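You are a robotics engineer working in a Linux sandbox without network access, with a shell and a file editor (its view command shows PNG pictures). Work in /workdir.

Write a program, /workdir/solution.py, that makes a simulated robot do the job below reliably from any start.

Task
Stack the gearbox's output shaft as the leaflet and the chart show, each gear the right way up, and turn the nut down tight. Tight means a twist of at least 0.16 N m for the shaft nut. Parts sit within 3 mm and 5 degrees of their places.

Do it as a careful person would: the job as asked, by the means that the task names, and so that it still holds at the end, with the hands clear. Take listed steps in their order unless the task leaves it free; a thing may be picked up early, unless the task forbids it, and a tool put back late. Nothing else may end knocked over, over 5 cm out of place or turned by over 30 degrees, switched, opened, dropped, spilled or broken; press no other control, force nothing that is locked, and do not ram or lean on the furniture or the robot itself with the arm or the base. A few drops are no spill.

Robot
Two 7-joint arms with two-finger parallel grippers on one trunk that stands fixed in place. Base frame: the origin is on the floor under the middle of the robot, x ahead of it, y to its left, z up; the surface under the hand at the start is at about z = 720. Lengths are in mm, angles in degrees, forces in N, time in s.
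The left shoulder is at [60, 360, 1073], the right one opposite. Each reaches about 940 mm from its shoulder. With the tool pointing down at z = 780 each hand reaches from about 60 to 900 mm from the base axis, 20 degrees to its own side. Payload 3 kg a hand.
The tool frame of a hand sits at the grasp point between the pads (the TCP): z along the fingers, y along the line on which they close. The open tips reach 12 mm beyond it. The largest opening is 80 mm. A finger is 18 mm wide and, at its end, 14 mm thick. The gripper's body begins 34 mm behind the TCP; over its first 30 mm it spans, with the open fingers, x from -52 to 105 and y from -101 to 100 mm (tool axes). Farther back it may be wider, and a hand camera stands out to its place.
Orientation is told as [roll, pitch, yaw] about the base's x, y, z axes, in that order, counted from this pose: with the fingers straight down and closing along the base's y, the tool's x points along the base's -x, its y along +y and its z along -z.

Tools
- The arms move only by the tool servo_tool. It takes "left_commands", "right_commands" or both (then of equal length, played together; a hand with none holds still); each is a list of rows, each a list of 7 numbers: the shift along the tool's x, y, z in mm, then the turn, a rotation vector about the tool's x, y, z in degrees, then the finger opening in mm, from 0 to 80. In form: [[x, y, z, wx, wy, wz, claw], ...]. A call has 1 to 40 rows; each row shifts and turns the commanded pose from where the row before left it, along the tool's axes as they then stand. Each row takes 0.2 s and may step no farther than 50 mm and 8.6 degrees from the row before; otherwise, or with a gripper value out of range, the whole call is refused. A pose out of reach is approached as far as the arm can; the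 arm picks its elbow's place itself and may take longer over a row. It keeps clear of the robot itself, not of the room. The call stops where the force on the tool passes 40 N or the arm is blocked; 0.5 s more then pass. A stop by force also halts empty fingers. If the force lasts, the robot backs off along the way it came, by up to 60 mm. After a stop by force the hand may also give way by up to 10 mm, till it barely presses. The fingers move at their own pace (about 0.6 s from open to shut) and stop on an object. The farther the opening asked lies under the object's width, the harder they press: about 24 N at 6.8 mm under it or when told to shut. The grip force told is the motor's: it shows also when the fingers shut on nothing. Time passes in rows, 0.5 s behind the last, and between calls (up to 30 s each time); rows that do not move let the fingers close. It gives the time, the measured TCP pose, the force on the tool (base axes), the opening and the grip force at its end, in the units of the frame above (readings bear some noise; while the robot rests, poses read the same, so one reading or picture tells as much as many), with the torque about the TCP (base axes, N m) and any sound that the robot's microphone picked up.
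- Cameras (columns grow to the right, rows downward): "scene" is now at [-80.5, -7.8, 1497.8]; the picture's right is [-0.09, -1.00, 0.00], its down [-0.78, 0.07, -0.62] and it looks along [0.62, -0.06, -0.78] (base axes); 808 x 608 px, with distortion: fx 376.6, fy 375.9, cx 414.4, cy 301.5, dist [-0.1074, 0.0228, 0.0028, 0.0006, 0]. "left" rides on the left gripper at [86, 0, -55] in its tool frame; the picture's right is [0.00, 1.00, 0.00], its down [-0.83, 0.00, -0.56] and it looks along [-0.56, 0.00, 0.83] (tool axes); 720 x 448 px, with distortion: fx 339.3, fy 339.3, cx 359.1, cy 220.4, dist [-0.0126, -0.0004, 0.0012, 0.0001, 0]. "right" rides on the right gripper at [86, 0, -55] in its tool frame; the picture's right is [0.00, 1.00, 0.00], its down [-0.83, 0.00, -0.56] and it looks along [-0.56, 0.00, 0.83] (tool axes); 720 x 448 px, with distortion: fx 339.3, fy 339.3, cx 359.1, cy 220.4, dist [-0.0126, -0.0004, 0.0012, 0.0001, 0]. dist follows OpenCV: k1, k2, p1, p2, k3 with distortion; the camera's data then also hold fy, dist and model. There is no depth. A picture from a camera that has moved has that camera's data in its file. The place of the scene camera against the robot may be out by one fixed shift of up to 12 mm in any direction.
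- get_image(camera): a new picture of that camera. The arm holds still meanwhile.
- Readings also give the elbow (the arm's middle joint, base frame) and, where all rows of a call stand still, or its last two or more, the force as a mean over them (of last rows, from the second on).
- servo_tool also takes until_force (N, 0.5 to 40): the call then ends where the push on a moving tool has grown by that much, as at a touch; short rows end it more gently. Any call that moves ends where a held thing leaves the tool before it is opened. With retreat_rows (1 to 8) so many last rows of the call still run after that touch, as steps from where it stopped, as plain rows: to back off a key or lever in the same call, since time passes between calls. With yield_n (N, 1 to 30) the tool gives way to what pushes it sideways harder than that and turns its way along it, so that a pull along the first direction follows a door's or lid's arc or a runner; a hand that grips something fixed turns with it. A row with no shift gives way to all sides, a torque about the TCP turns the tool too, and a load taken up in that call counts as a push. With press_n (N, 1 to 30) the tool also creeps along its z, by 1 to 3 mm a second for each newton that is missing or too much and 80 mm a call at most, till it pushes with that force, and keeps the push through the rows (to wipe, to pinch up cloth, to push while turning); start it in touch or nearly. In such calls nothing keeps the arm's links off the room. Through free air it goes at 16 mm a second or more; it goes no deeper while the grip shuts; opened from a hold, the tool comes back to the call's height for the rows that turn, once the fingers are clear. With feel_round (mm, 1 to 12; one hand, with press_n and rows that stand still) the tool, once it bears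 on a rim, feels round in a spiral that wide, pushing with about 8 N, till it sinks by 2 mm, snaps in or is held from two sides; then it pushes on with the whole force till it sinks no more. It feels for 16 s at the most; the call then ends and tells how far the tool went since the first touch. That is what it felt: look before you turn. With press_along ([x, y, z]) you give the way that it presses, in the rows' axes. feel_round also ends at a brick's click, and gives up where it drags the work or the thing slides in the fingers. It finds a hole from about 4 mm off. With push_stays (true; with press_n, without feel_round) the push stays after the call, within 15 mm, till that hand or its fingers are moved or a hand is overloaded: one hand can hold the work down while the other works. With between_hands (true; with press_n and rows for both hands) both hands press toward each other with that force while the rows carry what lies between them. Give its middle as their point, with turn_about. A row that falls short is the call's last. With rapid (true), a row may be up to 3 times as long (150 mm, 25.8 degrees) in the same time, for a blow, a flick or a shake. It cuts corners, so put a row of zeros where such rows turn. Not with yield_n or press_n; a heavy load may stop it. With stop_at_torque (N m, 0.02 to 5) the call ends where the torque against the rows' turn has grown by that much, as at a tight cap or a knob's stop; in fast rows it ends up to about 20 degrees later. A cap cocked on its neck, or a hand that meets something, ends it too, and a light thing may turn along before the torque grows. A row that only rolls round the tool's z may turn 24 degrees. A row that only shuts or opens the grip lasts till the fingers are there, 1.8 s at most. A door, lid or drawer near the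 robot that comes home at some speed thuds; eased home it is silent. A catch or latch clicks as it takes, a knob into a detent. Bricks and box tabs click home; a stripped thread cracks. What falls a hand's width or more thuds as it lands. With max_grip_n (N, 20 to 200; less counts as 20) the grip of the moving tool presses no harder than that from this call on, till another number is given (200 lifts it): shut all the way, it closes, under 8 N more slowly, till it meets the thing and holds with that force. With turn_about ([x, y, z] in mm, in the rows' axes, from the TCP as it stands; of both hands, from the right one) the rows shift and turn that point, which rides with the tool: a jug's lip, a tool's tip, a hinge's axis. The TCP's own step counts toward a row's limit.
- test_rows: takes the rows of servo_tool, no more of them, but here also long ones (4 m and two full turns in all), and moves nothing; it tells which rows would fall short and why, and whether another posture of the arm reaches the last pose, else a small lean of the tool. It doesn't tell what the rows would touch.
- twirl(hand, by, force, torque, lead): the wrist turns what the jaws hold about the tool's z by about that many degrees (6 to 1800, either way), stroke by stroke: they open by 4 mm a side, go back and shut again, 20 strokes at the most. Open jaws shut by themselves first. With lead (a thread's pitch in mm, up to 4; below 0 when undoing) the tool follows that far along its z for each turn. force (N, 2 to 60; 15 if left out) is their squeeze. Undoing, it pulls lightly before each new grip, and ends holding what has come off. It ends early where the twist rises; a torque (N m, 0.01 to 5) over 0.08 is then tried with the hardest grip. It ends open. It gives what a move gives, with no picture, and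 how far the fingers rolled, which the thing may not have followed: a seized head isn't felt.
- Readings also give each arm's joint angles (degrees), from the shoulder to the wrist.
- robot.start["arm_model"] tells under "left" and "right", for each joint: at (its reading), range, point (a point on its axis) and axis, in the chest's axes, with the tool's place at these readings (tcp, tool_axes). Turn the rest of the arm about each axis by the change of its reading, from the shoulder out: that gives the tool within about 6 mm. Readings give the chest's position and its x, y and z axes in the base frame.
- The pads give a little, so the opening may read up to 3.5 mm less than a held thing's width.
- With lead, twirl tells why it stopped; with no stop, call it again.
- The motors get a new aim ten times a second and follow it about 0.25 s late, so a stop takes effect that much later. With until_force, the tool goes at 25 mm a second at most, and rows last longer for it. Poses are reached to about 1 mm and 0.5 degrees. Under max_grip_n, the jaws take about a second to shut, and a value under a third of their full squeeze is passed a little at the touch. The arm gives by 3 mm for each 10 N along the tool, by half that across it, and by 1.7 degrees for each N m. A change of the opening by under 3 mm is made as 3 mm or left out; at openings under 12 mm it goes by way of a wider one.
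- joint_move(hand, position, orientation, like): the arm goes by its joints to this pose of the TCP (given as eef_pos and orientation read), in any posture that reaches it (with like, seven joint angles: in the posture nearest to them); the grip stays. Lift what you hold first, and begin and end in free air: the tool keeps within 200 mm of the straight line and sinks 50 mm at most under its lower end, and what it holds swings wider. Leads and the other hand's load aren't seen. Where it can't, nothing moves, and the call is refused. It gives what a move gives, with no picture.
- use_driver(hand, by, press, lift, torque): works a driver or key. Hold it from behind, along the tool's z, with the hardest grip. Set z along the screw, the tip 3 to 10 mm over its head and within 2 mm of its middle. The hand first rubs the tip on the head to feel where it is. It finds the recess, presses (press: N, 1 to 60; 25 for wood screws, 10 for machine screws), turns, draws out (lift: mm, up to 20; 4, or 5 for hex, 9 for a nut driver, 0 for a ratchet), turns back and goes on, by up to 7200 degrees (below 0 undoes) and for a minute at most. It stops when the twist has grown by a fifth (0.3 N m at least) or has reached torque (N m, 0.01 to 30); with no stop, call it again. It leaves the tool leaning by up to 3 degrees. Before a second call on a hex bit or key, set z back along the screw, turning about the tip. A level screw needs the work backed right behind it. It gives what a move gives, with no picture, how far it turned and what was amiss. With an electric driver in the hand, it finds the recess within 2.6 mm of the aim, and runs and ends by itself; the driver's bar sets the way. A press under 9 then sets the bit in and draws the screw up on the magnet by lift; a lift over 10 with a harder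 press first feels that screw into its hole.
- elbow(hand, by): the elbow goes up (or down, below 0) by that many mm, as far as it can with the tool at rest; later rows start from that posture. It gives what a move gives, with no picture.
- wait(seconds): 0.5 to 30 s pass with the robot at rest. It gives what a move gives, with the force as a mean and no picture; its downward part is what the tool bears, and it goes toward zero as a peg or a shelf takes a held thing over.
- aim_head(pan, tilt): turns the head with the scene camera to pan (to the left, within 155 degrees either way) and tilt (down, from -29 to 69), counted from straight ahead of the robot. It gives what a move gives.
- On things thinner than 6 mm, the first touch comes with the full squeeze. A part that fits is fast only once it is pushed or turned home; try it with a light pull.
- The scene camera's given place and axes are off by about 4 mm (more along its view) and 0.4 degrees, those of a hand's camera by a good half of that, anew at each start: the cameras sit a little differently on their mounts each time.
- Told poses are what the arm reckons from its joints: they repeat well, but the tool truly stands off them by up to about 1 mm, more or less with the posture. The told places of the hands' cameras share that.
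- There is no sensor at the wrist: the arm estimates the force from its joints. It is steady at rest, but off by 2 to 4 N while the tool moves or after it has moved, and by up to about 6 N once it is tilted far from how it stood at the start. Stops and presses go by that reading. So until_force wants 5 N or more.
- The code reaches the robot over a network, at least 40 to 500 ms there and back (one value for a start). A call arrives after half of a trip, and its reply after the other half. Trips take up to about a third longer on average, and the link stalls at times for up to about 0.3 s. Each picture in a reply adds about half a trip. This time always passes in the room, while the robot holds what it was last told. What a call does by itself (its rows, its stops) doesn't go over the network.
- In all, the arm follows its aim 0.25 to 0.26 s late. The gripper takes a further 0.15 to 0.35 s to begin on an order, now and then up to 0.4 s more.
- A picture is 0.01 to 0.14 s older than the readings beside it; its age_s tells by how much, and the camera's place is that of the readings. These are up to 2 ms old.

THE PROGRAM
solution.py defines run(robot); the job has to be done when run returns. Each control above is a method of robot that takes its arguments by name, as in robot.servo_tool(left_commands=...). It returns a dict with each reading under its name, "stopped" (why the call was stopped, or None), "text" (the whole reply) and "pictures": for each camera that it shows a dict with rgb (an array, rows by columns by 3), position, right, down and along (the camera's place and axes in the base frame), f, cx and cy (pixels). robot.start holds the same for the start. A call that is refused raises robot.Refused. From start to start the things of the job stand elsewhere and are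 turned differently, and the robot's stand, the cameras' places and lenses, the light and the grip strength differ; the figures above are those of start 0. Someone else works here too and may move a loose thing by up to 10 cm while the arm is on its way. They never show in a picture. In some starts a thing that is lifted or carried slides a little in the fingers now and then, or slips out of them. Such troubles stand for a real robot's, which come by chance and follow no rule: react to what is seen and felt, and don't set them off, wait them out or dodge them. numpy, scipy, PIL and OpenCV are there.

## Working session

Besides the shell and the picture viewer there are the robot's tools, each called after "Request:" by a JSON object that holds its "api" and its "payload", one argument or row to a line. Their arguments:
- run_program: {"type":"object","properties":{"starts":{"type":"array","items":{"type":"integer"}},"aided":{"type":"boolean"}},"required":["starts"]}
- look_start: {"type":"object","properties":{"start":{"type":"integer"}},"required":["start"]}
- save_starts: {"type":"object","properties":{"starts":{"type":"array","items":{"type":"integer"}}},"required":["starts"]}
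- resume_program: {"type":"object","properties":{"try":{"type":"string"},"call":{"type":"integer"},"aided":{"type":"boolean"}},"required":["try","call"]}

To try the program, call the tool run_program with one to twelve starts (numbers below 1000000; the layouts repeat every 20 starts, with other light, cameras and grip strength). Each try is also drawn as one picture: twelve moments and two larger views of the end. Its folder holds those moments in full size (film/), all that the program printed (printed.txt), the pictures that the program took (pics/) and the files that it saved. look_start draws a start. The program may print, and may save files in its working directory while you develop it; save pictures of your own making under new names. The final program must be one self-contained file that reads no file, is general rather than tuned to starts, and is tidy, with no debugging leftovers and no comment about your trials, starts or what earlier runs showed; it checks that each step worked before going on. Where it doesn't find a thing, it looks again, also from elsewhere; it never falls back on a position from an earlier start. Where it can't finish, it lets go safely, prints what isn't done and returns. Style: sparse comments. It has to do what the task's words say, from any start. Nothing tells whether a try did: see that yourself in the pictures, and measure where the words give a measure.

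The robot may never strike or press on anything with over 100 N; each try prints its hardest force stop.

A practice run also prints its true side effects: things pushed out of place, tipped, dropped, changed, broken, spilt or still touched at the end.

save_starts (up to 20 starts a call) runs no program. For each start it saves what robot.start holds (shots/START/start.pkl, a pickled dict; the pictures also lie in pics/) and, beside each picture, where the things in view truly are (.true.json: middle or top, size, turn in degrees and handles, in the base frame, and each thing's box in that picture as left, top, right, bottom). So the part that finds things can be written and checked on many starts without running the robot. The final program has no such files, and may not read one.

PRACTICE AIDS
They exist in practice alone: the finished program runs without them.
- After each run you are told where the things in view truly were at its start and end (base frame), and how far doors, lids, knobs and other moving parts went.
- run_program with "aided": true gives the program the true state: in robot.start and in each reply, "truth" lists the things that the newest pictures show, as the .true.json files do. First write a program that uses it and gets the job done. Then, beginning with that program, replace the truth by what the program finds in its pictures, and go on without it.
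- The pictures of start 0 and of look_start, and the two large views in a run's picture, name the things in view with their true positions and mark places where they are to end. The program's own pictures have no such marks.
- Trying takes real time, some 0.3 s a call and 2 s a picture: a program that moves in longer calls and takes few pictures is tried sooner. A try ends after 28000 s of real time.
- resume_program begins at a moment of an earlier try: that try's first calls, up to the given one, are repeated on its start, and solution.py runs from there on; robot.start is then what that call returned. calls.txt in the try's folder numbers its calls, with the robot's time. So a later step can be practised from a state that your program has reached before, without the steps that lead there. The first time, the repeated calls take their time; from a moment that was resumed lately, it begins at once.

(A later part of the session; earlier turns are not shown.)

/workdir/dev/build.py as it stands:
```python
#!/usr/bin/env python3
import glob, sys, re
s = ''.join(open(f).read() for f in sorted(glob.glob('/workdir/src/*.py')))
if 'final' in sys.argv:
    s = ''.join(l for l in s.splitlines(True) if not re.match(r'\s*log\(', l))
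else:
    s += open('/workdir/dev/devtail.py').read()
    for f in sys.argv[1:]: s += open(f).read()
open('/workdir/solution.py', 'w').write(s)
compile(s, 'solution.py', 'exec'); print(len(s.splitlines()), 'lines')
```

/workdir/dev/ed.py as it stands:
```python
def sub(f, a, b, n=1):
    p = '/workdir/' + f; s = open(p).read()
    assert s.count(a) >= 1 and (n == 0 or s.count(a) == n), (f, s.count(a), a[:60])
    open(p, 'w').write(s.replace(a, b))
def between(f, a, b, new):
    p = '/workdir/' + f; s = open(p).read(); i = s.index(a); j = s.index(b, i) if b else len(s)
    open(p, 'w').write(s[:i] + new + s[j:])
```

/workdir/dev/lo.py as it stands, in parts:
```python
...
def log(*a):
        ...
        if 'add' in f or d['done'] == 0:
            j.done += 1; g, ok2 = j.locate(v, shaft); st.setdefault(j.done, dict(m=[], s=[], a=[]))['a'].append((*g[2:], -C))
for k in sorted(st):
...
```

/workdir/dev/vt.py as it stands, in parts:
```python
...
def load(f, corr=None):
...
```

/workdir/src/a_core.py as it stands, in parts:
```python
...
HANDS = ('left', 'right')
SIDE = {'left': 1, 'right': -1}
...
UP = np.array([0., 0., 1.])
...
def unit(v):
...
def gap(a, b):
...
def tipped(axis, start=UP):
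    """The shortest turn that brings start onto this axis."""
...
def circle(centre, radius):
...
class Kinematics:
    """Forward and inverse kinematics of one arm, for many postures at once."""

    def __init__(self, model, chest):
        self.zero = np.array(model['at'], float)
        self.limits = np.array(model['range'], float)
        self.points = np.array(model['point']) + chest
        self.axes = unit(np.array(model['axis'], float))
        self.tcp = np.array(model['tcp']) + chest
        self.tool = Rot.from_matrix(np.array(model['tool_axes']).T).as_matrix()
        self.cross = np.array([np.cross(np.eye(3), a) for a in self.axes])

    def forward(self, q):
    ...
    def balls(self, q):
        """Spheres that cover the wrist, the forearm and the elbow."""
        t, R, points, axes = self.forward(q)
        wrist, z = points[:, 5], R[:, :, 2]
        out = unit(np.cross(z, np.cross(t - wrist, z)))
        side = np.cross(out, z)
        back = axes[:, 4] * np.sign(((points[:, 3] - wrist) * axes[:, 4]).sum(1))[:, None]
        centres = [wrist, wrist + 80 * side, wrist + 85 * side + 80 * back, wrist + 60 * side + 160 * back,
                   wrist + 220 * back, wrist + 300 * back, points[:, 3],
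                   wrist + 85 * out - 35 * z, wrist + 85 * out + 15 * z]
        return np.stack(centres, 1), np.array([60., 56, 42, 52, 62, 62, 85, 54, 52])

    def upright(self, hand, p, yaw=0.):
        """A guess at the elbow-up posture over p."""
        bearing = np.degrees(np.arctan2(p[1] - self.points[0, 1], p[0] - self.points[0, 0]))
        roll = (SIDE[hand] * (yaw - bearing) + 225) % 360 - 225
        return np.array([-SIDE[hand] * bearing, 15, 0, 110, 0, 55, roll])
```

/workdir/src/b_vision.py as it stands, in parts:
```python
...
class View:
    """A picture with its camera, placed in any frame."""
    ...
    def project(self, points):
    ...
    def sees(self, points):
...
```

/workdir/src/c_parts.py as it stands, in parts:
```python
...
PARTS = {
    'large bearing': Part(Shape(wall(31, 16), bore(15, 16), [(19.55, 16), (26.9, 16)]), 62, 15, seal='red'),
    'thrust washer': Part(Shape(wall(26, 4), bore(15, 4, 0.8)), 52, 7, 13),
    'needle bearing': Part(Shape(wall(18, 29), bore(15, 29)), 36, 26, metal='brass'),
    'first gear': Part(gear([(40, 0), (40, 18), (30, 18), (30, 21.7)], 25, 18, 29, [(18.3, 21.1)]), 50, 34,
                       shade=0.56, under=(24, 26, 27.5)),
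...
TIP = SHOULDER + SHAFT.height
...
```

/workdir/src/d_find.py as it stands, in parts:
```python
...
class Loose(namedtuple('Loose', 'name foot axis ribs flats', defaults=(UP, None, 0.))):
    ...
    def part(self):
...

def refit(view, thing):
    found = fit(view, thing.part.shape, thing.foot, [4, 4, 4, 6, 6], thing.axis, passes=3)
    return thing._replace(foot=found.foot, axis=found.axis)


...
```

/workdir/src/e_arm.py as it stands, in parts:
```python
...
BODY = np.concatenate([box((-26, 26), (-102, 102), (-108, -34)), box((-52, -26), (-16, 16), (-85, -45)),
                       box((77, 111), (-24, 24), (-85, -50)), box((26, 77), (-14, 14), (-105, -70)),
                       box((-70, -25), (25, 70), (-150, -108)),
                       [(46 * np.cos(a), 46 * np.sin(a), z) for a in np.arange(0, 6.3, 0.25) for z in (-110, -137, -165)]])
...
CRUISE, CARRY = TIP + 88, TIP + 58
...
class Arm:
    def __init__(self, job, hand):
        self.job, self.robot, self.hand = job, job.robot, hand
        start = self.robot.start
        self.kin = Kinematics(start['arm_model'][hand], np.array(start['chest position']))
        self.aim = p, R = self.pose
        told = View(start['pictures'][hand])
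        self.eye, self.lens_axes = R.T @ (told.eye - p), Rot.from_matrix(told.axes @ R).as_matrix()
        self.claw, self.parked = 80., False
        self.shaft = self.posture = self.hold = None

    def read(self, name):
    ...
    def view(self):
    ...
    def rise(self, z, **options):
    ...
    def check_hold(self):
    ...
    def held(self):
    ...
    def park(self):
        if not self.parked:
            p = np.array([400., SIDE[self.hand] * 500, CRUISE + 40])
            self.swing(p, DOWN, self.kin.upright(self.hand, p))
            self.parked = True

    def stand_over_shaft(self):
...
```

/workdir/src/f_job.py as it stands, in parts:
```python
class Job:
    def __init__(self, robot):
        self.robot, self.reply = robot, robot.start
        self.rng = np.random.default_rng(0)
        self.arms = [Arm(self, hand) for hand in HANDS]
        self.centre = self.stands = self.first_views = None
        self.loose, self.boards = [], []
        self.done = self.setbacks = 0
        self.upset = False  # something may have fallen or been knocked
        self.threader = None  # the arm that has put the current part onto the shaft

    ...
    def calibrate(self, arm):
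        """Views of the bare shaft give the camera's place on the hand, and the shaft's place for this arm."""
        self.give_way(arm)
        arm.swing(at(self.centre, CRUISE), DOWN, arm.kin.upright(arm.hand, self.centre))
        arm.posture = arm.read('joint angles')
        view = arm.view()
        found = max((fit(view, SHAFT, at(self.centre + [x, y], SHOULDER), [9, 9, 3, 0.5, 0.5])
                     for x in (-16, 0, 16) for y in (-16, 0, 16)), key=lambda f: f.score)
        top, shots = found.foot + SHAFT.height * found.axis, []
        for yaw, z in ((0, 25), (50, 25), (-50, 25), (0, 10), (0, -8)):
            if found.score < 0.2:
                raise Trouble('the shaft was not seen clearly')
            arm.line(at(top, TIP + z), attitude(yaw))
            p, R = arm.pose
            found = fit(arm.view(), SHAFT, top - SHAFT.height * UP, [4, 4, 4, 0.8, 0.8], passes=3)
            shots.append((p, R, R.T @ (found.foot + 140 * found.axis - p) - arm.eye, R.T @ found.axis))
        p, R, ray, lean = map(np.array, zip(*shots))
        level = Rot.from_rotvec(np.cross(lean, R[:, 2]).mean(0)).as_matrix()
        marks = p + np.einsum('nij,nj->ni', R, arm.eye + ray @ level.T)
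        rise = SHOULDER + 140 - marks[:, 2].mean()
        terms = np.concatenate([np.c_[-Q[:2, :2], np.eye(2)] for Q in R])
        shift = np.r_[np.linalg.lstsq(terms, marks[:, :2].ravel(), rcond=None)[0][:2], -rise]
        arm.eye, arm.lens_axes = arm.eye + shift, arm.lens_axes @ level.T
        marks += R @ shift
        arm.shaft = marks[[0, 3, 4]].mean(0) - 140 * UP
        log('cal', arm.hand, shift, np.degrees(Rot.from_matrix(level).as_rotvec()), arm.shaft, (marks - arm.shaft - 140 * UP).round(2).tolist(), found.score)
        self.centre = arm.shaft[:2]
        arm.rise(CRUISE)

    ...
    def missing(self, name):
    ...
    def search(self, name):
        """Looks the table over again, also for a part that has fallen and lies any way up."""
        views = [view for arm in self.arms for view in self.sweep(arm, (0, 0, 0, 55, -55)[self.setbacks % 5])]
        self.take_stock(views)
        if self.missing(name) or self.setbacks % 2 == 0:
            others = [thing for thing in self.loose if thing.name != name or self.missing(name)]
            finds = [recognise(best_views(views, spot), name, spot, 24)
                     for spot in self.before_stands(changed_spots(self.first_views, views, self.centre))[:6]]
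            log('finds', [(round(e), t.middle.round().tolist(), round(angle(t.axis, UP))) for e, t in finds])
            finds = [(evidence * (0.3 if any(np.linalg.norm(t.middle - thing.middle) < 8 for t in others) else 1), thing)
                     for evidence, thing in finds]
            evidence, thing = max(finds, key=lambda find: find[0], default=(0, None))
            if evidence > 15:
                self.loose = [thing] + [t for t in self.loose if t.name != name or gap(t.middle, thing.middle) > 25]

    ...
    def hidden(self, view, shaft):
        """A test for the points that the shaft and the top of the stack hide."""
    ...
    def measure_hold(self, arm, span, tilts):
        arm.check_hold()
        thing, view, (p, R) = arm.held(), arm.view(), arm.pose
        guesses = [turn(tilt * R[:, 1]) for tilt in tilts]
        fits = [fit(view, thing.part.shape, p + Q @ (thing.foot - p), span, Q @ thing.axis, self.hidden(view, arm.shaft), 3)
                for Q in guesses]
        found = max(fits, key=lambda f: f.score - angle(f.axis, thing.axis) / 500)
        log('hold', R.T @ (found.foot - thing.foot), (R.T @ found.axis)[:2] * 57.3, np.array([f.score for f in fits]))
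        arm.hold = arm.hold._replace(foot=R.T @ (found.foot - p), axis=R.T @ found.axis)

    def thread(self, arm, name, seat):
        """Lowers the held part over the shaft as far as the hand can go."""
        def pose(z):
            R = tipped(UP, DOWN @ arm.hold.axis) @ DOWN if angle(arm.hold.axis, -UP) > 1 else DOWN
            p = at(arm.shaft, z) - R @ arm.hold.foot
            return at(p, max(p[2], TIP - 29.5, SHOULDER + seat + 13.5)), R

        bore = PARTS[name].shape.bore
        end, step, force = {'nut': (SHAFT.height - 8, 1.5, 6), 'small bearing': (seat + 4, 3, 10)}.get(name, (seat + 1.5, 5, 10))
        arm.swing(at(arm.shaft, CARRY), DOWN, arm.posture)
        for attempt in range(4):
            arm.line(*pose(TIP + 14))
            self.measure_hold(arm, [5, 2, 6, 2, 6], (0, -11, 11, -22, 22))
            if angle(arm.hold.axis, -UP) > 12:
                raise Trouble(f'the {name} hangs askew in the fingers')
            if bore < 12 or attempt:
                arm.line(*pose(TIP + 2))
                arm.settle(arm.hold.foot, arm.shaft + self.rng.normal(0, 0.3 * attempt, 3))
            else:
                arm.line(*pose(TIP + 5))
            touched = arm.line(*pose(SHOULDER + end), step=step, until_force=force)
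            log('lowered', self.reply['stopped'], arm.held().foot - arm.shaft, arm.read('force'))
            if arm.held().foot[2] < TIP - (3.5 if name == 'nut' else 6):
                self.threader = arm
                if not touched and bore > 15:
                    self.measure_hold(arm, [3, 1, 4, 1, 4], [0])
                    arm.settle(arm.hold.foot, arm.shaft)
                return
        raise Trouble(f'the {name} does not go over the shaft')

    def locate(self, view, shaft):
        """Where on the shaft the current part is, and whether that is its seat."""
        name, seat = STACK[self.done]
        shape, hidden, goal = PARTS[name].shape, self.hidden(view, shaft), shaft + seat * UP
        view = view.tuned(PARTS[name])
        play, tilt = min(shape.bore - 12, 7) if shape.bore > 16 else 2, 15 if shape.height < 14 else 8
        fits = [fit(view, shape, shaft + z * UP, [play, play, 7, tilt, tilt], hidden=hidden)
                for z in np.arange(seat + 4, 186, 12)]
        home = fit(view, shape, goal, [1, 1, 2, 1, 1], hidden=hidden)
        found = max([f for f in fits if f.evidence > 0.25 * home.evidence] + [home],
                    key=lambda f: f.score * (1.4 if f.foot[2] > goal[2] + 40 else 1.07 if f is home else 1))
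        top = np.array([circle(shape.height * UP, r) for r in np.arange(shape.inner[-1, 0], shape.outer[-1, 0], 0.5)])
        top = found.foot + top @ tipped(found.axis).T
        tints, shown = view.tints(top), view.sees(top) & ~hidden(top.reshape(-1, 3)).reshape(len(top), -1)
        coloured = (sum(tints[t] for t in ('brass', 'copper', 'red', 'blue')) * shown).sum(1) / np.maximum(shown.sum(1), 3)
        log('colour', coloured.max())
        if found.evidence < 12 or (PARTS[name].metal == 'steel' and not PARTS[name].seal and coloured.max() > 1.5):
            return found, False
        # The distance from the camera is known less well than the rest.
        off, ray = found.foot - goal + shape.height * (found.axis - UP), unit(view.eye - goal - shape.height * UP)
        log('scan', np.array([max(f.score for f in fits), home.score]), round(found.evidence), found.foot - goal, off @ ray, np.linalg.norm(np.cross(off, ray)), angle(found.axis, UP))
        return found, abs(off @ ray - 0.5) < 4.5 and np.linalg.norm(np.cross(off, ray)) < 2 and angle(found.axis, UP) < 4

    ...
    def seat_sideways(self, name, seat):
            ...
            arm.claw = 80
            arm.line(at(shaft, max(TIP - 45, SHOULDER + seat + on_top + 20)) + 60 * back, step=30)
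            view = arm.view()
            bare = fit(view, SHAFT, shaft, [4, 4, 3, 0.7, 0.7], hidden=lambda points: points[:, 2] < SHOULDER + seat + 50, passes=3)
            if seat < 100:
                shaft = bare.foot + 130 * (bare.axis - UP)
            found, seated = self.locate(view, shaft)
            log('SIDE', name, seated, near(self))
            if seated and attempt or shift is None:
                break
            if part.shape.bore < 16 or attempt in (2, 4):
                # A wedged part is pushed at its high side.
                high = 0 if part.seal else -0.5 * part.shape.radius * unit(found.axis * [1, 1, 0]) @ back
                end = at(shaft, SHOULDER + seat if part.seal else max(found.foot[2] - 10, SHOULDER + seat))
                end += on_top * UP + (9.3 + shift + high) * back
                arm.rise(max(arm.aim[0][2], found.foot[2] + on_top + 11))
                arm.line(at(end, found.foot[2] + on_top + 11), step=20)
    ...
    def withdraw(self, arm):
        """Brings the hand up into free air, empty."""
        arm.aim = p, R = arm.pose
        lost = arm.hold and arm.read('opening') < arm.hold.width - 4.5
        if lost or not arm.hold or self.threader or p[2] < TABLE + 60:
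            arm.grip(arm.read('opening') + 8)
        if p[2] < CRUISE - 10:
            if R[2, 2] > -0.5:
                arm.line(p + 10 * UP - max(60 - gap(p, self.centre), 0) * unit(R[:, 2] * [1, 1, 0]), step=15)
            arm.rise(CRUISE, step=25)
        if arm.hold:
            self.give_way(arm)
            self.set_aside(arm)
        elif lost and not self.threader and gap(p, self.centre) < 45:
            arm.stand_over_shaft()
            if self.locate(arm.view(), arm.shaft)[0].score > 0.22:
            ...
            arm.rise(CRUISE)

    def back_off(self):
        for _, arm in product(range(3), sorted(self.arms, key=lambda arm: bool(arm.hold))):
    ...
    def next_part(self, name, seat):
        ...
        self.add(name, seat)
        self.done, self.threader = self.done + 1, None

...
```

```bash
cd /workdir && cat > /tmp/e.py <<'EOF'
exec(open('/workdir/dev/ed.py').read())
f='src/f_job.py'
between(f, "        top = np.array([circle(shape.height", "        # The distance from", '''        if found.evidence < 12 or colour_shows_through(view, PARTS[name], found, hidden):
            log('absent', found)
            return None, False
''')
sub(f, '"""Where on the shaft the current part is, and whether that is its seat."""', '"""Where on the shaft the current part is, if at all, and whether that is its seat."""')
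sub('src/d_find.py', 'def refit(', '''def colour_shows_through(view, part, found, hidden):
    """Whether a seal or brass shows where a plain steel part should cover it."""
    shape = part.shape
    top = np.array([circle(shape.height * UP, r) for r in np.arange(shape.inner[-1, 0], shape.outer[-1, 0], 0.5)])
    top = found.foot + top @ tipped(found.axis).T
    tints, shown = view.tints(top), view.sees(top) & ~hidden(top.reshape(-1, 3)).reshape(len(top), -1)
    coloured = ((1 - tints['steel'] - tints['table']) * shown).sum(1) / np.maximum(shown.sum(1), 3)
    log('colour', coloured.max())
    return part.metal == 'steel' and not part.seal and coloured.max() > 0.6


def refit(''')
sub(f, '''            if seated and attempt or shift is None:''', '''            if seated and attempt or not found or shift is None:''')
sub(f, '''            if arm.held().foot[2] < TIP - (3.5''', '''            arm.check_hold()
            if arm.held().foot[2] < TIP - (3.5''')
between(f, "        elif lost and not self.threader", "    def back_off", "\n")
sub(f, '''        if lost or not arm.hold or''', '''        if lost:
            self.lost_over_shaft = gap(p, self.centre) < 45
        if lost or not arm.hold or''')
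sub(f, '''        self.upset = False  #''', '''        self.lost_over_shaft = False
        self.upset = False  #''')
sub(f, '''        if self.missing(name) or self.setbacks % 2 == 0:''', '''        if self.missing(name) and self.lost_over_shaft:
            arm = self.arms[-1]
            arm.stand_over_shaft()
            found = self.locate(arm.view(), arm.shaft)[0]
            arm.rise(CRUISE)
            if found and found.score > 0.215:
                self.threader = arm
                return
        if self.missing(name) or self.setbacks % 2 == 0:''')
sub(f, "self.done, self.threader = self.done + 1, None", "self.done, self.threader, self.lost_over_shaft = self.done + 1, None, False")
sub('dev/lo.py', "g, ok2 = j.locate(v, shaft);", "C=0; g, ok2 = j.locate(v, shaft); g = g or (0,0,0,0);")
EOF
python3 /tmp/e.py; OMP_NUM_THREADS=1 python3 dev/lo.py 011 | tr -s ' ' | sed 's/along.*present/present/' | tail -17; python3 dev/build.py
```

```text
0 large bear present [ 0.5 262.81 -1. ] absent [0 0 0]
1 thrust was present [ 0.39 88. -0. ] absent [ 0. 0. -1.]
2 needle bea present [ 0.27 34.8 -0.99] absent [0 0 0]
3 first gear present [ 0.37 159.33 -0. ] absent [0 0 0]
4 brass ring present [ 0.31 96.39 -1. ] absent [0 0 0]
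5 hub present [ 0.43 92.94 -0. ] absent [ 0.35 46.77 -0.47]
6 sleeve present [ 0.35 212.06 -0. ] absent [ 0.2 48.57 0. ]
7 brass ring present [ 0.3 111.86 -1. ] absent [0 0 0]
8 needle bea present [ 0.24 34.23 -0.99] absent [0 0 0]
9 second gea present [ 0.27 77.92 -0. ] absent [0 0 0]
10 thrust was present [ 0.27 62.58 -0. ] absent [ 0. 0. -0.62]
11 third gear present [ 0.23 41.17 -0. ] absent [0 0 0]
12 spacer present [ 0.42 88.49 -0. ] absent [0 0 0]
13 fourth gea present [ 0.24 45.53 -0. ] absent [0 0 0]
14 small bear present [ 0.5 221.51 -1. ] absent [0 0 0]
15 nut washer present [ 0.44 88.87 -0. ] absent [ 0. 0. -0.73]
16 nut present [0 0] absent [0 0 0]
1391 lines
```

```bash
cd /workdir && sed -i 's/coloured.max() > 0.6/coloured.max() > 0.4/' src/d_find.py && python3 dev/build.py && python3 -m pyflakes solution.py 2>/dev/null | head; grep -n "\.place\|\.rest\b\|\.R\b\|\.axes" src/f_job.py | cut -c1-140; df -h /workdir | tail -1; du -sh runs
```

```text
1391 lines
/dev/vda        252G  2.6G   79G   4% /
1.1G	runs
```

Request:
{"api": "run_program", "payload": {
  "starts": [20,21,22,24],
  "aided": true
}}

```text
start 20: the program ran to its end; ended at 846 s after 458 calls; force stops 0; side effects: none; picture: runs/016_start20/film.png
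truly, at the start (base frame, mm): large ball bearing middle [391.0, 72.0, 728.0], turned -148.0 degrees; thrust washer middle [691.0, -267.0, 735.0], turned -72.0 degrees; needle bearing middle [446.0, -93.0, 734.0], turned 102.0 degrees; first gear middle [536.0, -305.0, 734.0], turned -171.0 degrees; brass synchro ring middle [697.0, 223.0, 737.0], turned -80.0 degrees; synchro hub middle [605.0, 115.0, 728.0], turned 155.0 degrees; shift sleeve middle [542.0, -439.0, 730.0], turned 165.0 degrees; brass synchro ring middle [681.0, 317.0, 737.0], turned -80.0 degrees; needle bearing middle [572.0, -89.0, 734.0], turned -71.0 degrees; second gear middle [507.0, 319.0, 734.0], turned -106.0 degrees; thrust washer middle [666.0, 406.0, 735.0], turned -80.0 degrees; third gear middle [496.0, 149.0, 731.0], turned -14.0 degrees; spacer ring middle [702.0, -361.0, 726.0], turned 92.0 degrees; fourth gear middle [645.0, -79.0, 730.0], turned -106.0 degrees; small ball bearing middle [373.0, -357.0, 727.0], turned 100.0 degrees; nut washer middle [664.0, -187.0, 734.0], turned -72.0 degrees
truly, at the end (base frame, mm): large ball bearing middle [545.0, 0.0, 756.0], turned -146.0 degrees; first gear middle [546.0, 0.0, 782.0], turned -171.0 degrees; shift sleeve middle [546.0, 0.0, 804.0], turned 164.0 degrees; second gear middle [545.0, 0.0, 827.0], turned -104.0 degrees; thrust washer middle [545.0, 0.0, 844.0], turned 9.0 degrees; third gear middle [545.0, 0.0, 856.0], turned 1.0 degrees; spacer ring middle [545.0, 0.0, 873.0], turned 137.0 degrees; fourth gear middle [545.0, 0.0, 889.0], turned -107.0 degrees; small ball bearing middle [545.0, 0.0, 905.0], turned 99.0 degrees; nut washer middle [545.0, 0.0, 914.0], turned -1.0 degrees; shaft nut middle [545.0, 0.0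, 922.0], turned -108.0 degrees

start 21: the program ran to its end; ended at 889 s after 500 calls; force stops 0; side effects: none; picture: runs/016_start21/film.png
truly, at the start (base frame, mm): large ball bearing middle [385.0, 104.0, 728.0], turned 55.0 degrees; thrust washer middle [541.0, -54.0, 735.0], turned -83.0 degrees; needle bearing middle [427.0, 227.0, 734.0], turned -134.0 degrees; first gear middle [489.0, -167.0, 734.0], turned -82.0 degrees; brass synchro ring middle [612.0, 359.0, 737.0], turned -90.0 degrees; synchro hub middle [401.0, 620.0, 728.0], turned -159.0 degrees; shift sleeve middle [455.0, -293.0, 730.0], turned -15.0 degrees; brass synchro ring middle [613.0, 454.0, 737.0], turned -90.0 degrees; needle bearing middle [532.0, 465.0, 734.0], turned -155.0 degrees; second gear middle [323.0, 401.0, 734.0], turned 58.0 degrees; thrust washer middle [614.0, 544.0, 735.0], turned -90.0 degrees; third gear middle [438.0, 367.0, 731.0], turned 34.0 degrees; spacer ring middle [335.0, -275.0, 726.0], turned -175.0 degrees; fourth gear middle [429.0, -49.0, 730.0], turned -13.0 degrees; small ball bearing middle [332.0, 11.0, 727.0], turned -91.0 degrees; nut washer middle [531.0, 31.0, 734.0], turned -83.0 degrees
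truly, at the end (base frame, mm): large ball bearing middle [495.0, 150.0, 756.0], turned 54.0 degrees; first gear middle [495.0, 150.0, 782.0], turned -81.0 degrees; shift sleeve middle [495.0, 150.0, 804.0], turned -12.0 degrees; second gear middle [495.0, 149.0, 827.0], turned 61.0 degrees; third gear middle [495.0, 150.0, 856.0], turned 33.0 degrees; fourth gear middle [495.0, 150.0, 889.0], turned -13.0 degrees; small ball bearing middle [495.0, 150.0, 906.0], turned -92.0 degrees; nut washer middle [494.0, 150.0, 914.0], turned 170.0 degrees; shaft nut middle [495.0, 150.0, 922.0], turned 149.0 degrees; ribbed board middle [613.0, 452.0, 726.0], turned -90.0 degrees
290 step 6 TROUBLE the fingers met something beside the sleeve

start 22: the program ran to its end; ended at 1038 s after 584 calls; force stops 2, the hardest at 49 N; side effects: none; picture: runs/016_start22/film.png
truly, at the start (base frame, mm): large ball bearing middle [464.0, 348.0, 728.0], turned -120.0 degrees; thrust washer middle [716.0, -168.0, 735.0], turned -91.0 degrees; needle bearing middle [683.0, 112.0, 734.0], turned -43.0 degrees; first gear middle [564.0, -311.0, 734.0], turned 161.0 degrees; brass synchro ring middle [711.0, 254.0, 737.0], turned -83.0 degrees; synchro hub middle [456.0, -48.0, 728.0], turned -21.0 degrees; shift sleeve middle [689.0, -395.0, 730.0], turned 90.0 degrees; brass synchro ring middle [699.0, 348.0, 737.0], turned -83.0 degrees; needle bearing middle [486.0, 259.0, 734.0], turned 18.0 degrees; second gear middle [581.0, 242.0, 734.0], turned -1.0 degrees; thrust washer middle [687.0, 438.0, 735.0], turned -83.0 degrees; third gear middle [465.0, 106.0, 731.0], turned -153.0 degrees; spacer ring middle [464.0, -192.0, 726.0], turned -96.0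 degrees; fourth gear middle [580.0, -113.0, 730.0], turned -135.0 degrees; small ball bearing middle [436.0, -285.0, 727.0], turned -63.0 degrees; nut washer middle [718.0, -83.0, 734.0], turned -91.0 degrees
truly, at the end (base frame, mm): large ball bearing middle [595.0, 50.0, 756.0], turned -100.0 degrees; first gear middle [594.0, 50.0, 782.0], turned 159.0 degrees; shift sleeve middle [595.0, 50.0, 804.0], turned 96.0 degrees; second gear middle [595.0, 51.0, 827.0], turned 16.0 degrees; thrust washer middle [595.0, 50.0, 844.0], turned -40.0 degrees; third gear middle [595.0, 50.0, 856.0], turned -153.0 degrees; fourth gear middle [595.0, 50.0, 889.0], turned -136.0 degrees; small ball bearing middle [595.0, 50.0, 906.0], turned -64.0 degrees; nut washer middle [595.0, 50.0, 914.0], turned 179.0 degrees; shaft nut middle [595.0, 50.0, 922.0], turned -90.0 degrees
165 step 2 TROUBLE the fingers met something beside the needle bearing
205 step 2 TROUBLE the fingers met something beside the needle bearing
266 step 2 TROUBLE the needle bearing is not in the fingers
309 step 2 TROUBLE the fingers met something beside the needle bearing

start 24: the program ran to its end; ended at 990 s after 485 calls; force stops 0; side effects: none; picture: runs/016_start24/film.png
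truly, at the start (base frame, mm): large ball bearing middle [503.0, 458.0, 728.0], turned -110.0 degrees; thrust washer middle [732.0, -280.0, 735.0], turned -93.0 degrees; needle bearing middle [468.0, -34.0, 734.0], turned -136.0 degrees; first gear middle [600.0, -260.0, 734.0], turned -103.0 degrees; brass synchro ring middle [615.0, 254.0, 737.0], turned -100.0 degrees; synchro hub middle [701.0, 3.0, 728.0], turned 0.0 degrees; shift sleeve middle [667.0, -410.0, 730.0], turned -150.0 degrees; brass synchro ring middle [632.0, 348.0, 737.0], turned -100.0 degrees; needle bearing middle [450.0, 65.0, 734.0], turned 135.0 degrees; second gear middle [475.0, 253.0, 734.0], turned 94.0 degrees; thrust washer middle [649.0, 436.0, 735.0], turned -100.0 degrees; third gear middle [566.0, 136.0, 731.0], turned 167.0 degrees; spacer ring middle [525.0, -448.0, 726.0], turned 64.0 degrees; fourth gear middle [551.0, -99.0, 730.0], turned -10.0 degrees; small ball bearing middle [480.0, -185.0, 727.0], turned 172.0 degrees; nut washer middle [737.0, -195.0, 734.0], turned -93.0 degrees
truly, at the end (base frame, mm): large ball bearing middle [595.0, 0.0, 756.0], turned -110.0 degrees; first gear middle [595.0, -1.0, 782.0], turned -101.0 degrees; shift sleeve middle [595.0, 0.0, 804.0], turned -149.0 degrees; second gear middle [595.0, -1.0, 827.0], turned 94.0 degrees; thrust washer middle [595.0, 0.0, 844.0], turned -179.0 degrees; third gear middle [595.0, 0.0, 856.0], turned -164.0 degrees; fourth gear middle [595.0, 0.0, 889.0], turned -85.0 degrees; small ball bearing middle [595.0, 0.0, 906.0], turned 171.0 degrees; nut washer middle [595.0, -1.0, 914.0], turned -92.0 degrees; shaft nut middle [595.0, 0.0, 922.0], turned -152.0 degrees; ribbed board middle [632.0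, 346.0, 726.0], turned -100.0 degrees
191 step 2 TROUBLE stopped in row 3 (right hand): the held thing left the tool; the commanded pose is now the measured one
```

```bash
cd /workdir; W=190 dev/lg 016 22 | awk -F'[][ ]' '$2>=150 && $2<=360' | grep -v stock; W=190 dev/lg 016 21 | awk -F'[][ ]' '$2>=278 && $2<=335' | grep -v stock; for s in 20 21 22 24; do echo $s; W=150 dev/lg 016 $s 'twirl|SEAT.*False|SIDE' | sed 's/the twist at the wrist rose to the torque asked for/TQ/'; done
```

```text
[152 v28] colour 0.00
[152 v28] scan [0.48 0.48] 124 [-0.45 0.04 -1.93] -1.54 1.27 1.13
[152 v28] SEAT thrust washer True [(thrust was, [0.0, -0.0], 16.0, 0), (large ball, [0.0, -0.0], 0.0, 0)]
[154 v28] plan needle bearing [89.86 62.68] left -0.28 [0. 0. 0.] [22. 49. 0. 95. -0. 36. 22.]
[162 v29] look [(needle bearing, (13.5)), (large bearing, (0.0))] [-1.92 -1.03]
[165 v29] TROUBLE the fingers met something beside the needle bearing
[187 v35] plan needle bearing [90.27 63.56] left 0.29 [0. 0. -150.] [22. 49. -0. 95. 0. 36. -128.]
[200 v36] pose 198.21 [683.57 112.24 734.5] [0. 0. 1.] False [(true, [683.0, 112.0, 734.0], 0)]
[200 v36] look [(needle bearing, (12.3)), (large bearing, (0.0))] [-2.03 -1.44]
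[205 v36] TROUBLE the fingers met something beside the needle bearing
[231 v42] finds [(195, [554.0, 76.0, 743.0], 75), (199, [680.0, 670.0, 744.0], 47), (211, [369.0, 291.0, 747.0], 80)]
[231 v42] plan needle bearing [-225.54 241.35] left 15.30 [-0. 10. -0.] [30. 18. -11. 161. 32. 13. -12.]
[247 v43] pose 199.46 [367.61 303.04 739.3] [0.9 0.01 0.43] True [(true, [486.0, 259.0, 734.0], 0)]
[249 v43] plan needle bearing [-227.32 252.95] left 9.56 [-1. 39. -0.] [-20. 30. 24. 140. -9. 52. 14.]
[254 v44] pose 172.41 [357.14 294.29 743.54] [0.99 0. 0.14] True [(true, [486.0, 259.0, 734.0], 0)]
[257 v44] plan needle bearing [-237.79 244.2] left 12.19 [-0. 43. -0.] [9. 29. 0. 138. 7. 57. 3.]
[260 v45] pose 170.68 [356.11 287.64 749.18] [0.99 0. 0.14] True [(true, [486.0, 259.0, 734.0], 0)]
[262 v46] refit [355.4 287.74 745.23] [0.99 0. 0.16]
[266 v46] grip 0.0 28.7 [1.1 0.3 0.6] [18.68 0.14 22.62] [8. 28. 2. 139. 7. 55. 4.]
[266 v46] TROUBLE the needle bearing is not in the fingers
[289 v52] plan needle bearing [89.83 62.63] left -0.09 [0. 0. -150.] [5. 51. 18. 94. -23. 38. -115.]
[303 v53] pose 218.26 [683.32 112.21 734.5] [0. 0. 1.] False [(true, [683.0, 112.0, 734.0], 0)]
[303 v53] look [(needle bearing, (13.5)), (large bearing, (0.0))] [-1.57 -0.5]
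[309 v53] TROUBLE the fingers met something beside the needle bearing
[334 v59] finds [(229, [555.0, 82.0, 753.0], 75), (183, [561.0, -310.0, 746.0], 7), (172, [571.0, -114.0, 732.0], 22), (112, [580.0, 244.0, 744.0], 19), (50, [468.0, 87.0, 742.0], 87), (205,
[334 v59] plan needle bearing [88.12 64.48] left -6.01 [0. 0. 0.] [5. 51. 18. 95. -23. 38. 35.]
[355 v60] pose 225.79 [681.29 114.14 734.5] [0. 0. 1.] False [(true, [682.0, 114.0, 734.0], 0)]
[355 v60] look [(needle bearing, (13.5)), (large bearing, (0.0))] [-1.56 -0.44]
[280 v46] colour 0.00
[280 v46] scan [0.42 0.42] 89 [-0.64 -0.21 0.5] 0.81 0.40 0.49
[280 v46] SEAT hub True [(synchro hu, [-0.0, 0.0], 49.0, 0), (brass sync, [-1.0, 0.0], 41.5, 0)]
[282 v46] plan sleeve [-40.05 -443.7] right -0.73 [0. 0. 0.] [9. 26. 0. 151. -0. 3. 9.]
[288 v47] look [(sleeve, (13.0)), (second gear, (1.0))] [0.54 0.61]
[290 v47] TROUBLE the fingers met something beside the sleeve
[312 v53] plan sleeve [-51.85 -522.33] right -0.76 [0. 0. 0.] [-2. 25. -0. 154. -0. 1. -2.]
[322 v54] pose 579.29 [443.37 -371.56 730.] [0. 0. 1.] False [(true, [444.0, -372.0, 730.0], 0)]
[322 v54] look [(sleeve, (12.8)), (second gear, (0.9))] [0.49 1.01]
[330 v54] grip 69.5 25.6 [-0.4 0.6 0.7] [-0.7 0.41 14.7] [-2. 25. 0. 154. 0. 1. -2.]
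20
[87 v22] SEAT large bearing False [(large ball, [0.0, -0.0], 86.0, 2)]
[98 v23] SIDE large bearing False [(large ball, [0.0, -0.0], 86.0, 2)]
[128 v24] SIDE large bearing True [(large ball, [0.0, -0.0], 0.0, 0)]
[303 v48] SEAT sleeve False [(shift slee, [1.0, -0.0], 56.0, 9), (synchro hu, [0.0, -0.0], 49.0, 0)]
[312 v49] SIDE sleeve False [(shift slee, [1.0, -0.0], 56.0, 9), (synchro hu, [0.0, -0.0], 49.0, 0)]
[326 v50] SIDE sleeve True [(synchro hu, [0.0, -0.0], 49.0, 0), (shift slee, [-1.0, -0.0], 46.0, 1)]
[662 v84] twirl None 600.00 4 [-0.18 -0.31 191.81] [-0.3 0.2 -60.1] 7.90
[706 v86] twirl None 600.00 4 [-0.18 -0.11 190.41] [0.1 -0.5 -60.3] 5.62
[751 v88] twirl None 600.00 4 [-0.08 -0.21 188.81] [-0.3 0.4 -60.5] 2.98
[796 v90] twirl None 600.00 4 [-0.08 -0.21 185.01] [-0.5 0. -60.6] 0.65
[825 v92] twirl TQ 140.00 3 [0.02 -0.11 185.31] [-0.2 -0.2 66.6] 0.08
[842 v94] twirl TQ 2.00 2 [0.32 -0.41 184.81] [0.1 0.2 -18.1] -0.35
21
[79 v22] SEAT large bearing False [(large ball, [-0.0, 0.0], 86.0, 2)]
[90 v23] SIDE large bearing False [(large ball, [-0.0, 0.0], 86.0, 2)]
[117 v24] SIDE large bearing True [(large ball, [-0.0, 0.0], 0.0, 0)]
[146 v28] SEAT thrust washer False [(thrust was, [-0.0, 0.0], 16.0, 0), (large ball, [-0.0, 0.0], 0.0, 0)]
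[153 v29] SIDE thrust washer True [(thrust was, [-0.0, 0.0], 16.0, 0), (large ball, [-0.0, 0.0], 0.0, 0)]
[165 v30] SIDE thrust washer True [(thrust was, [-0.0, 0.0], 16.0, 0), (large ball, [-0.0, 0.0], 0.0, 0)]
[707 v94] twirl None 600.00 4 [-0.23 0.57 192.29] [-0.1 0.3 -60.] 7.78
[751 v96] twirl None 600.00 4 [0.47 -0.23 191.49] [-0.6 0.4 -60.2] 5.47
[795 v98] twirl None 600.00 4 [-0.33 0.27 188.09] [0.1 0.1 -60.4] 2.86
[840 v100] twirl None 600.00 4 [0.07 0.37 185.09] [0. -0.2 -60.4] 1.01
[868 v102] twirl TQ 138.00 3 [-0.03 0.47 185.49] [0. 0.2 75.2] 0.15
[885 v104] twirl TQ 1.00 2 [0.27 0.07 185.49] [-0.2 0.1 -7.6] -0.15
22
[86 v22] SEAT large bearing False [(large ball, [0.0, -0.0], 84.0, 0)]
[97 v23] SIDE large bearing False [(large ball, [0.0, -0.0], 84.0, 0)]
[123 v24] SIDE large bearing True [(large ball, [0.0, -0.0], 0.0, 0)]
[594 v91] SEAT second gear False [(second gea, [0.0, -0.0], 70.5, 4), (needle bea, [0.0, -0.0], 65.5, 2)]
[604 v92] SIDE second gear True [(second gea, [0.0, -0.0], 70.5, 4), (needle bea, [0.0, -0.0], 65.5, 2)]
[616 v93] SIDE second gear False [(second gea, [2.0, -2.0], 88.5, 11), (needle bea, [0.0, -0.0], 64.5, 0)]
[627 v94] SIDE second gear True [(needle bea, [0.0, -0.0], 64.5, 0), (second gea, [1.0, 1.0], 64.5, 0)]
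[855 v116] twirl None 600.00 4 [-0.53 0.91 193.49] [0.3 0.1 -59.7] 7.62
[900 v118] twirl None 600.00 4 [-0.13 0.31 190.09] [0.7 0.4 -61.] 5.41
[944 v120] twirl None 600.00 4 [0.07 0.01 188.19] [0. -0.2 -60.3] 2.65
[989 v122] twirl None 600.00 4 [0.17 -0.29 184.09] [0.5 -0.3 -60.] 0.30
[1018 v124] twirl TQ 134.00 3 [0.17 -0.09 185.19] [0.6 0.4 76.8] -0.03
[1034 v126] twirl TQ 2.00 2 [-0.03 0.11 184.89] [0. -0.1 -8.6] -0.32
24
[95 v22] SEAT large bearing False [(large ball, [0.0, 1.0], 85.0, 2)]
[106 v23] SIDE large bearing False [(large ball, [0.0, 1.0], 85.0, 2)]
[135 v24] SIDE large bearing True [(large ball, [0.0, 1.0], 0.0, 0)]
[797 v90] twirl None 600.00 4 [0.57 0.11 194.] [-0.1 0.3 -60.2] 7.86
[842 v92] twirl None 600.00 4 [0.67 -0.09 190.] [0.5 -0.1 -60.3] 4.89
[889 v94] twirl None 600.00 4 [0.37 0.61 186.4] [-0.1 0.7 -60.7] 2.76
[935 v96] twirl None 600.00 4 [0.67 0.31 185.2] [0. 0.5 -60.5] 0.35
[965 v98] twirl TQ 134.00 3 [0.37 0.01 184.4] [0.5 0. 75.4] -0.10
[984 v100] twirl TQ 2.00 2 [-0.13 0.31 184.6] [0. 0.2 -10.5] -0.26
```

```bash
cd /workdir && ls runs/014_start0/pics/*.png; python3 - <<'EOF'
import cv2,glob,numpy as np
a=cv2.imread(sorted(glob.glob('runs/014_start0/pics/*scene.png'))[-1])[60:360,230:530]
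b=cv2.imread(sorted(glob.glob('runs/014_start0/pics/*right.png'))[-1])[::-1,::-1]
cv2.imwrite('v/a.png',np.hstack([cv2.resize(a,(600,600),interpolation=cv2.INTER_CUBIC),cv2.resize(b,(964,600))]))
EOF
```

```text
runs/014_start0/pics/000_left.png
runs/014_start0/pics/000_right.png
runs/014_start0/pics/000_scene.png
runs/014_start0/pics/018_scene.png
runs/014_start0/pics/020_right.png
```

View /workdir/v/a.png

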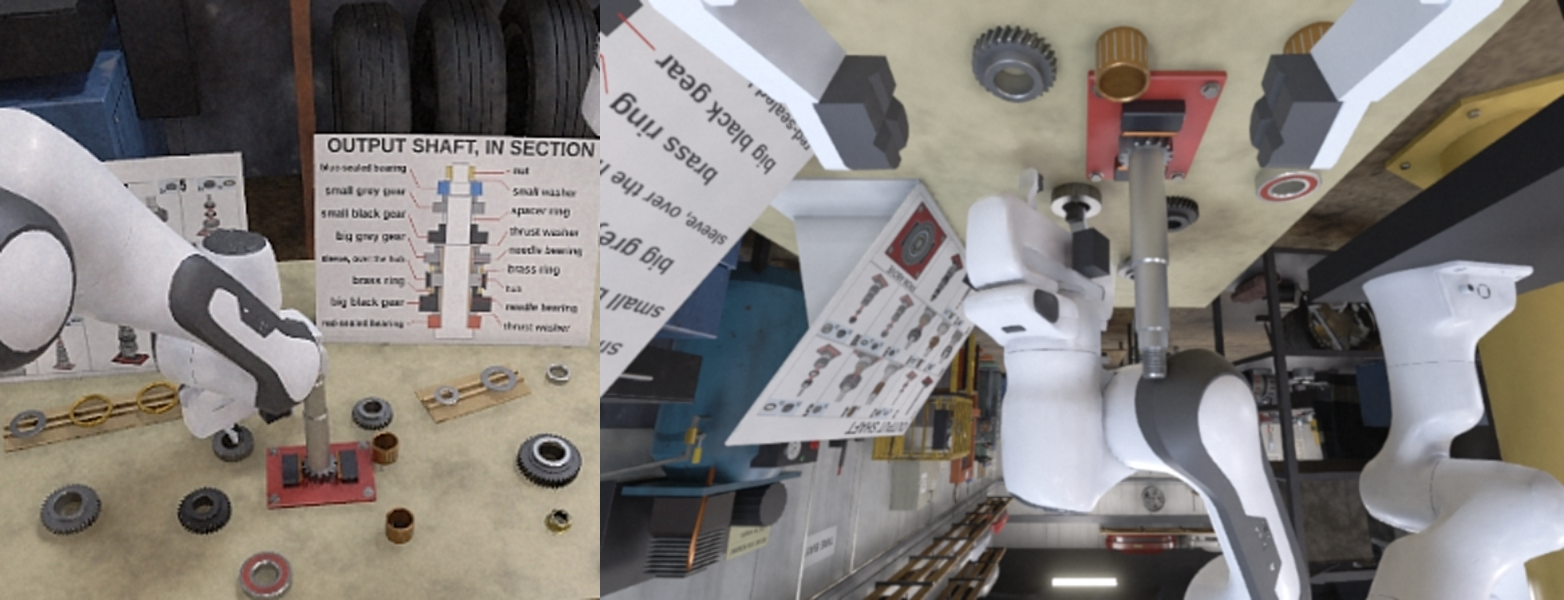

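```bash
cd /workdir && cat > /tmp/e.py <<'EOF'
exec(open('/workdir/dev/ed.py').read())
f='src/a_core.py'
sub(f, "def __init__(self, model, chest):\n", "def __init__(self, model, chest, side):\n        self.side = side\n")
sub(f, "side = np.cross(out, z)", "inward = self.side * np.cross(z, out)")
sub(f, " * side", " * inward", 3)
sub(f, "def upright(self, hand, p, yaw=0.)", "def upright(self, p, yaw=0.)")
sub(f, "SIDE[hand]", "self.side", 2)
sub('src/e_arm.py', "np.array(start['chest position']))", "np.array(start['chest position']), SIDE[hand])")
sub('src/e_arm.py', "upright(self.hand, ", "upright(", 0)
sub('src/f_job.py', "upright(arm.hand, ", "upright(", 0)
EOF
python3 /tmp/e.py; cat > dev/x5.py <<'EOF'
exec(open('/workdir/dev/dv.py').read())
import json
s=pickle.load(open('/workdir/shots/0/start.pkl','rb'))
K={h:Kinematics(s['arm_model'][h], np.array(s['chest position']), SIDE[h]) for h in HANDS}
def over(v, im, h, q):
    c,r=K[h].balls(np.array(q)); t,R,_,_=K[h].forward(np.array(q))
    for ci,ri in zip(c[0],r):
        ring=ci+circle(0,ri)@tipped(unit(v.eye-ci)).T
        cv2.polylines(im,[np.rint(v.project(ring)).astype(np.int32)],True,(0,255,0),1)
    for u in v.project(t[0]+BODY[::3]@R[0].T): cv2.circle(im,tuple(np.rint(u).astype(int)),0,(0,0,255))
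v=View(s['pictures']['scene']); a=v.rgb[:,:,::-1].astype(np.uint8).copy()
for h in HANDS: over(v,a,h,s[h+'_joint angles'])
j=json.load(open('/workdir/runs/014_start0/pics/020_right.json')); p=dict(s['pictures']['right']); 
for k in ('position','right','down','along'): p[k]=j[k]
b=cv2.imread('/workdir/runs/014_start0/pics/020_right.png'); v=View(p); over(v,b,'left',[26.0, 43.8, 0.9, 105.2, -1.3, 31.0, -122.3])
cv2.imwrite('/workdir/v/a.png',np.hstack([a[:448],b]))
EOF
python3 dev/x5.py
```

```text
(no output)
```

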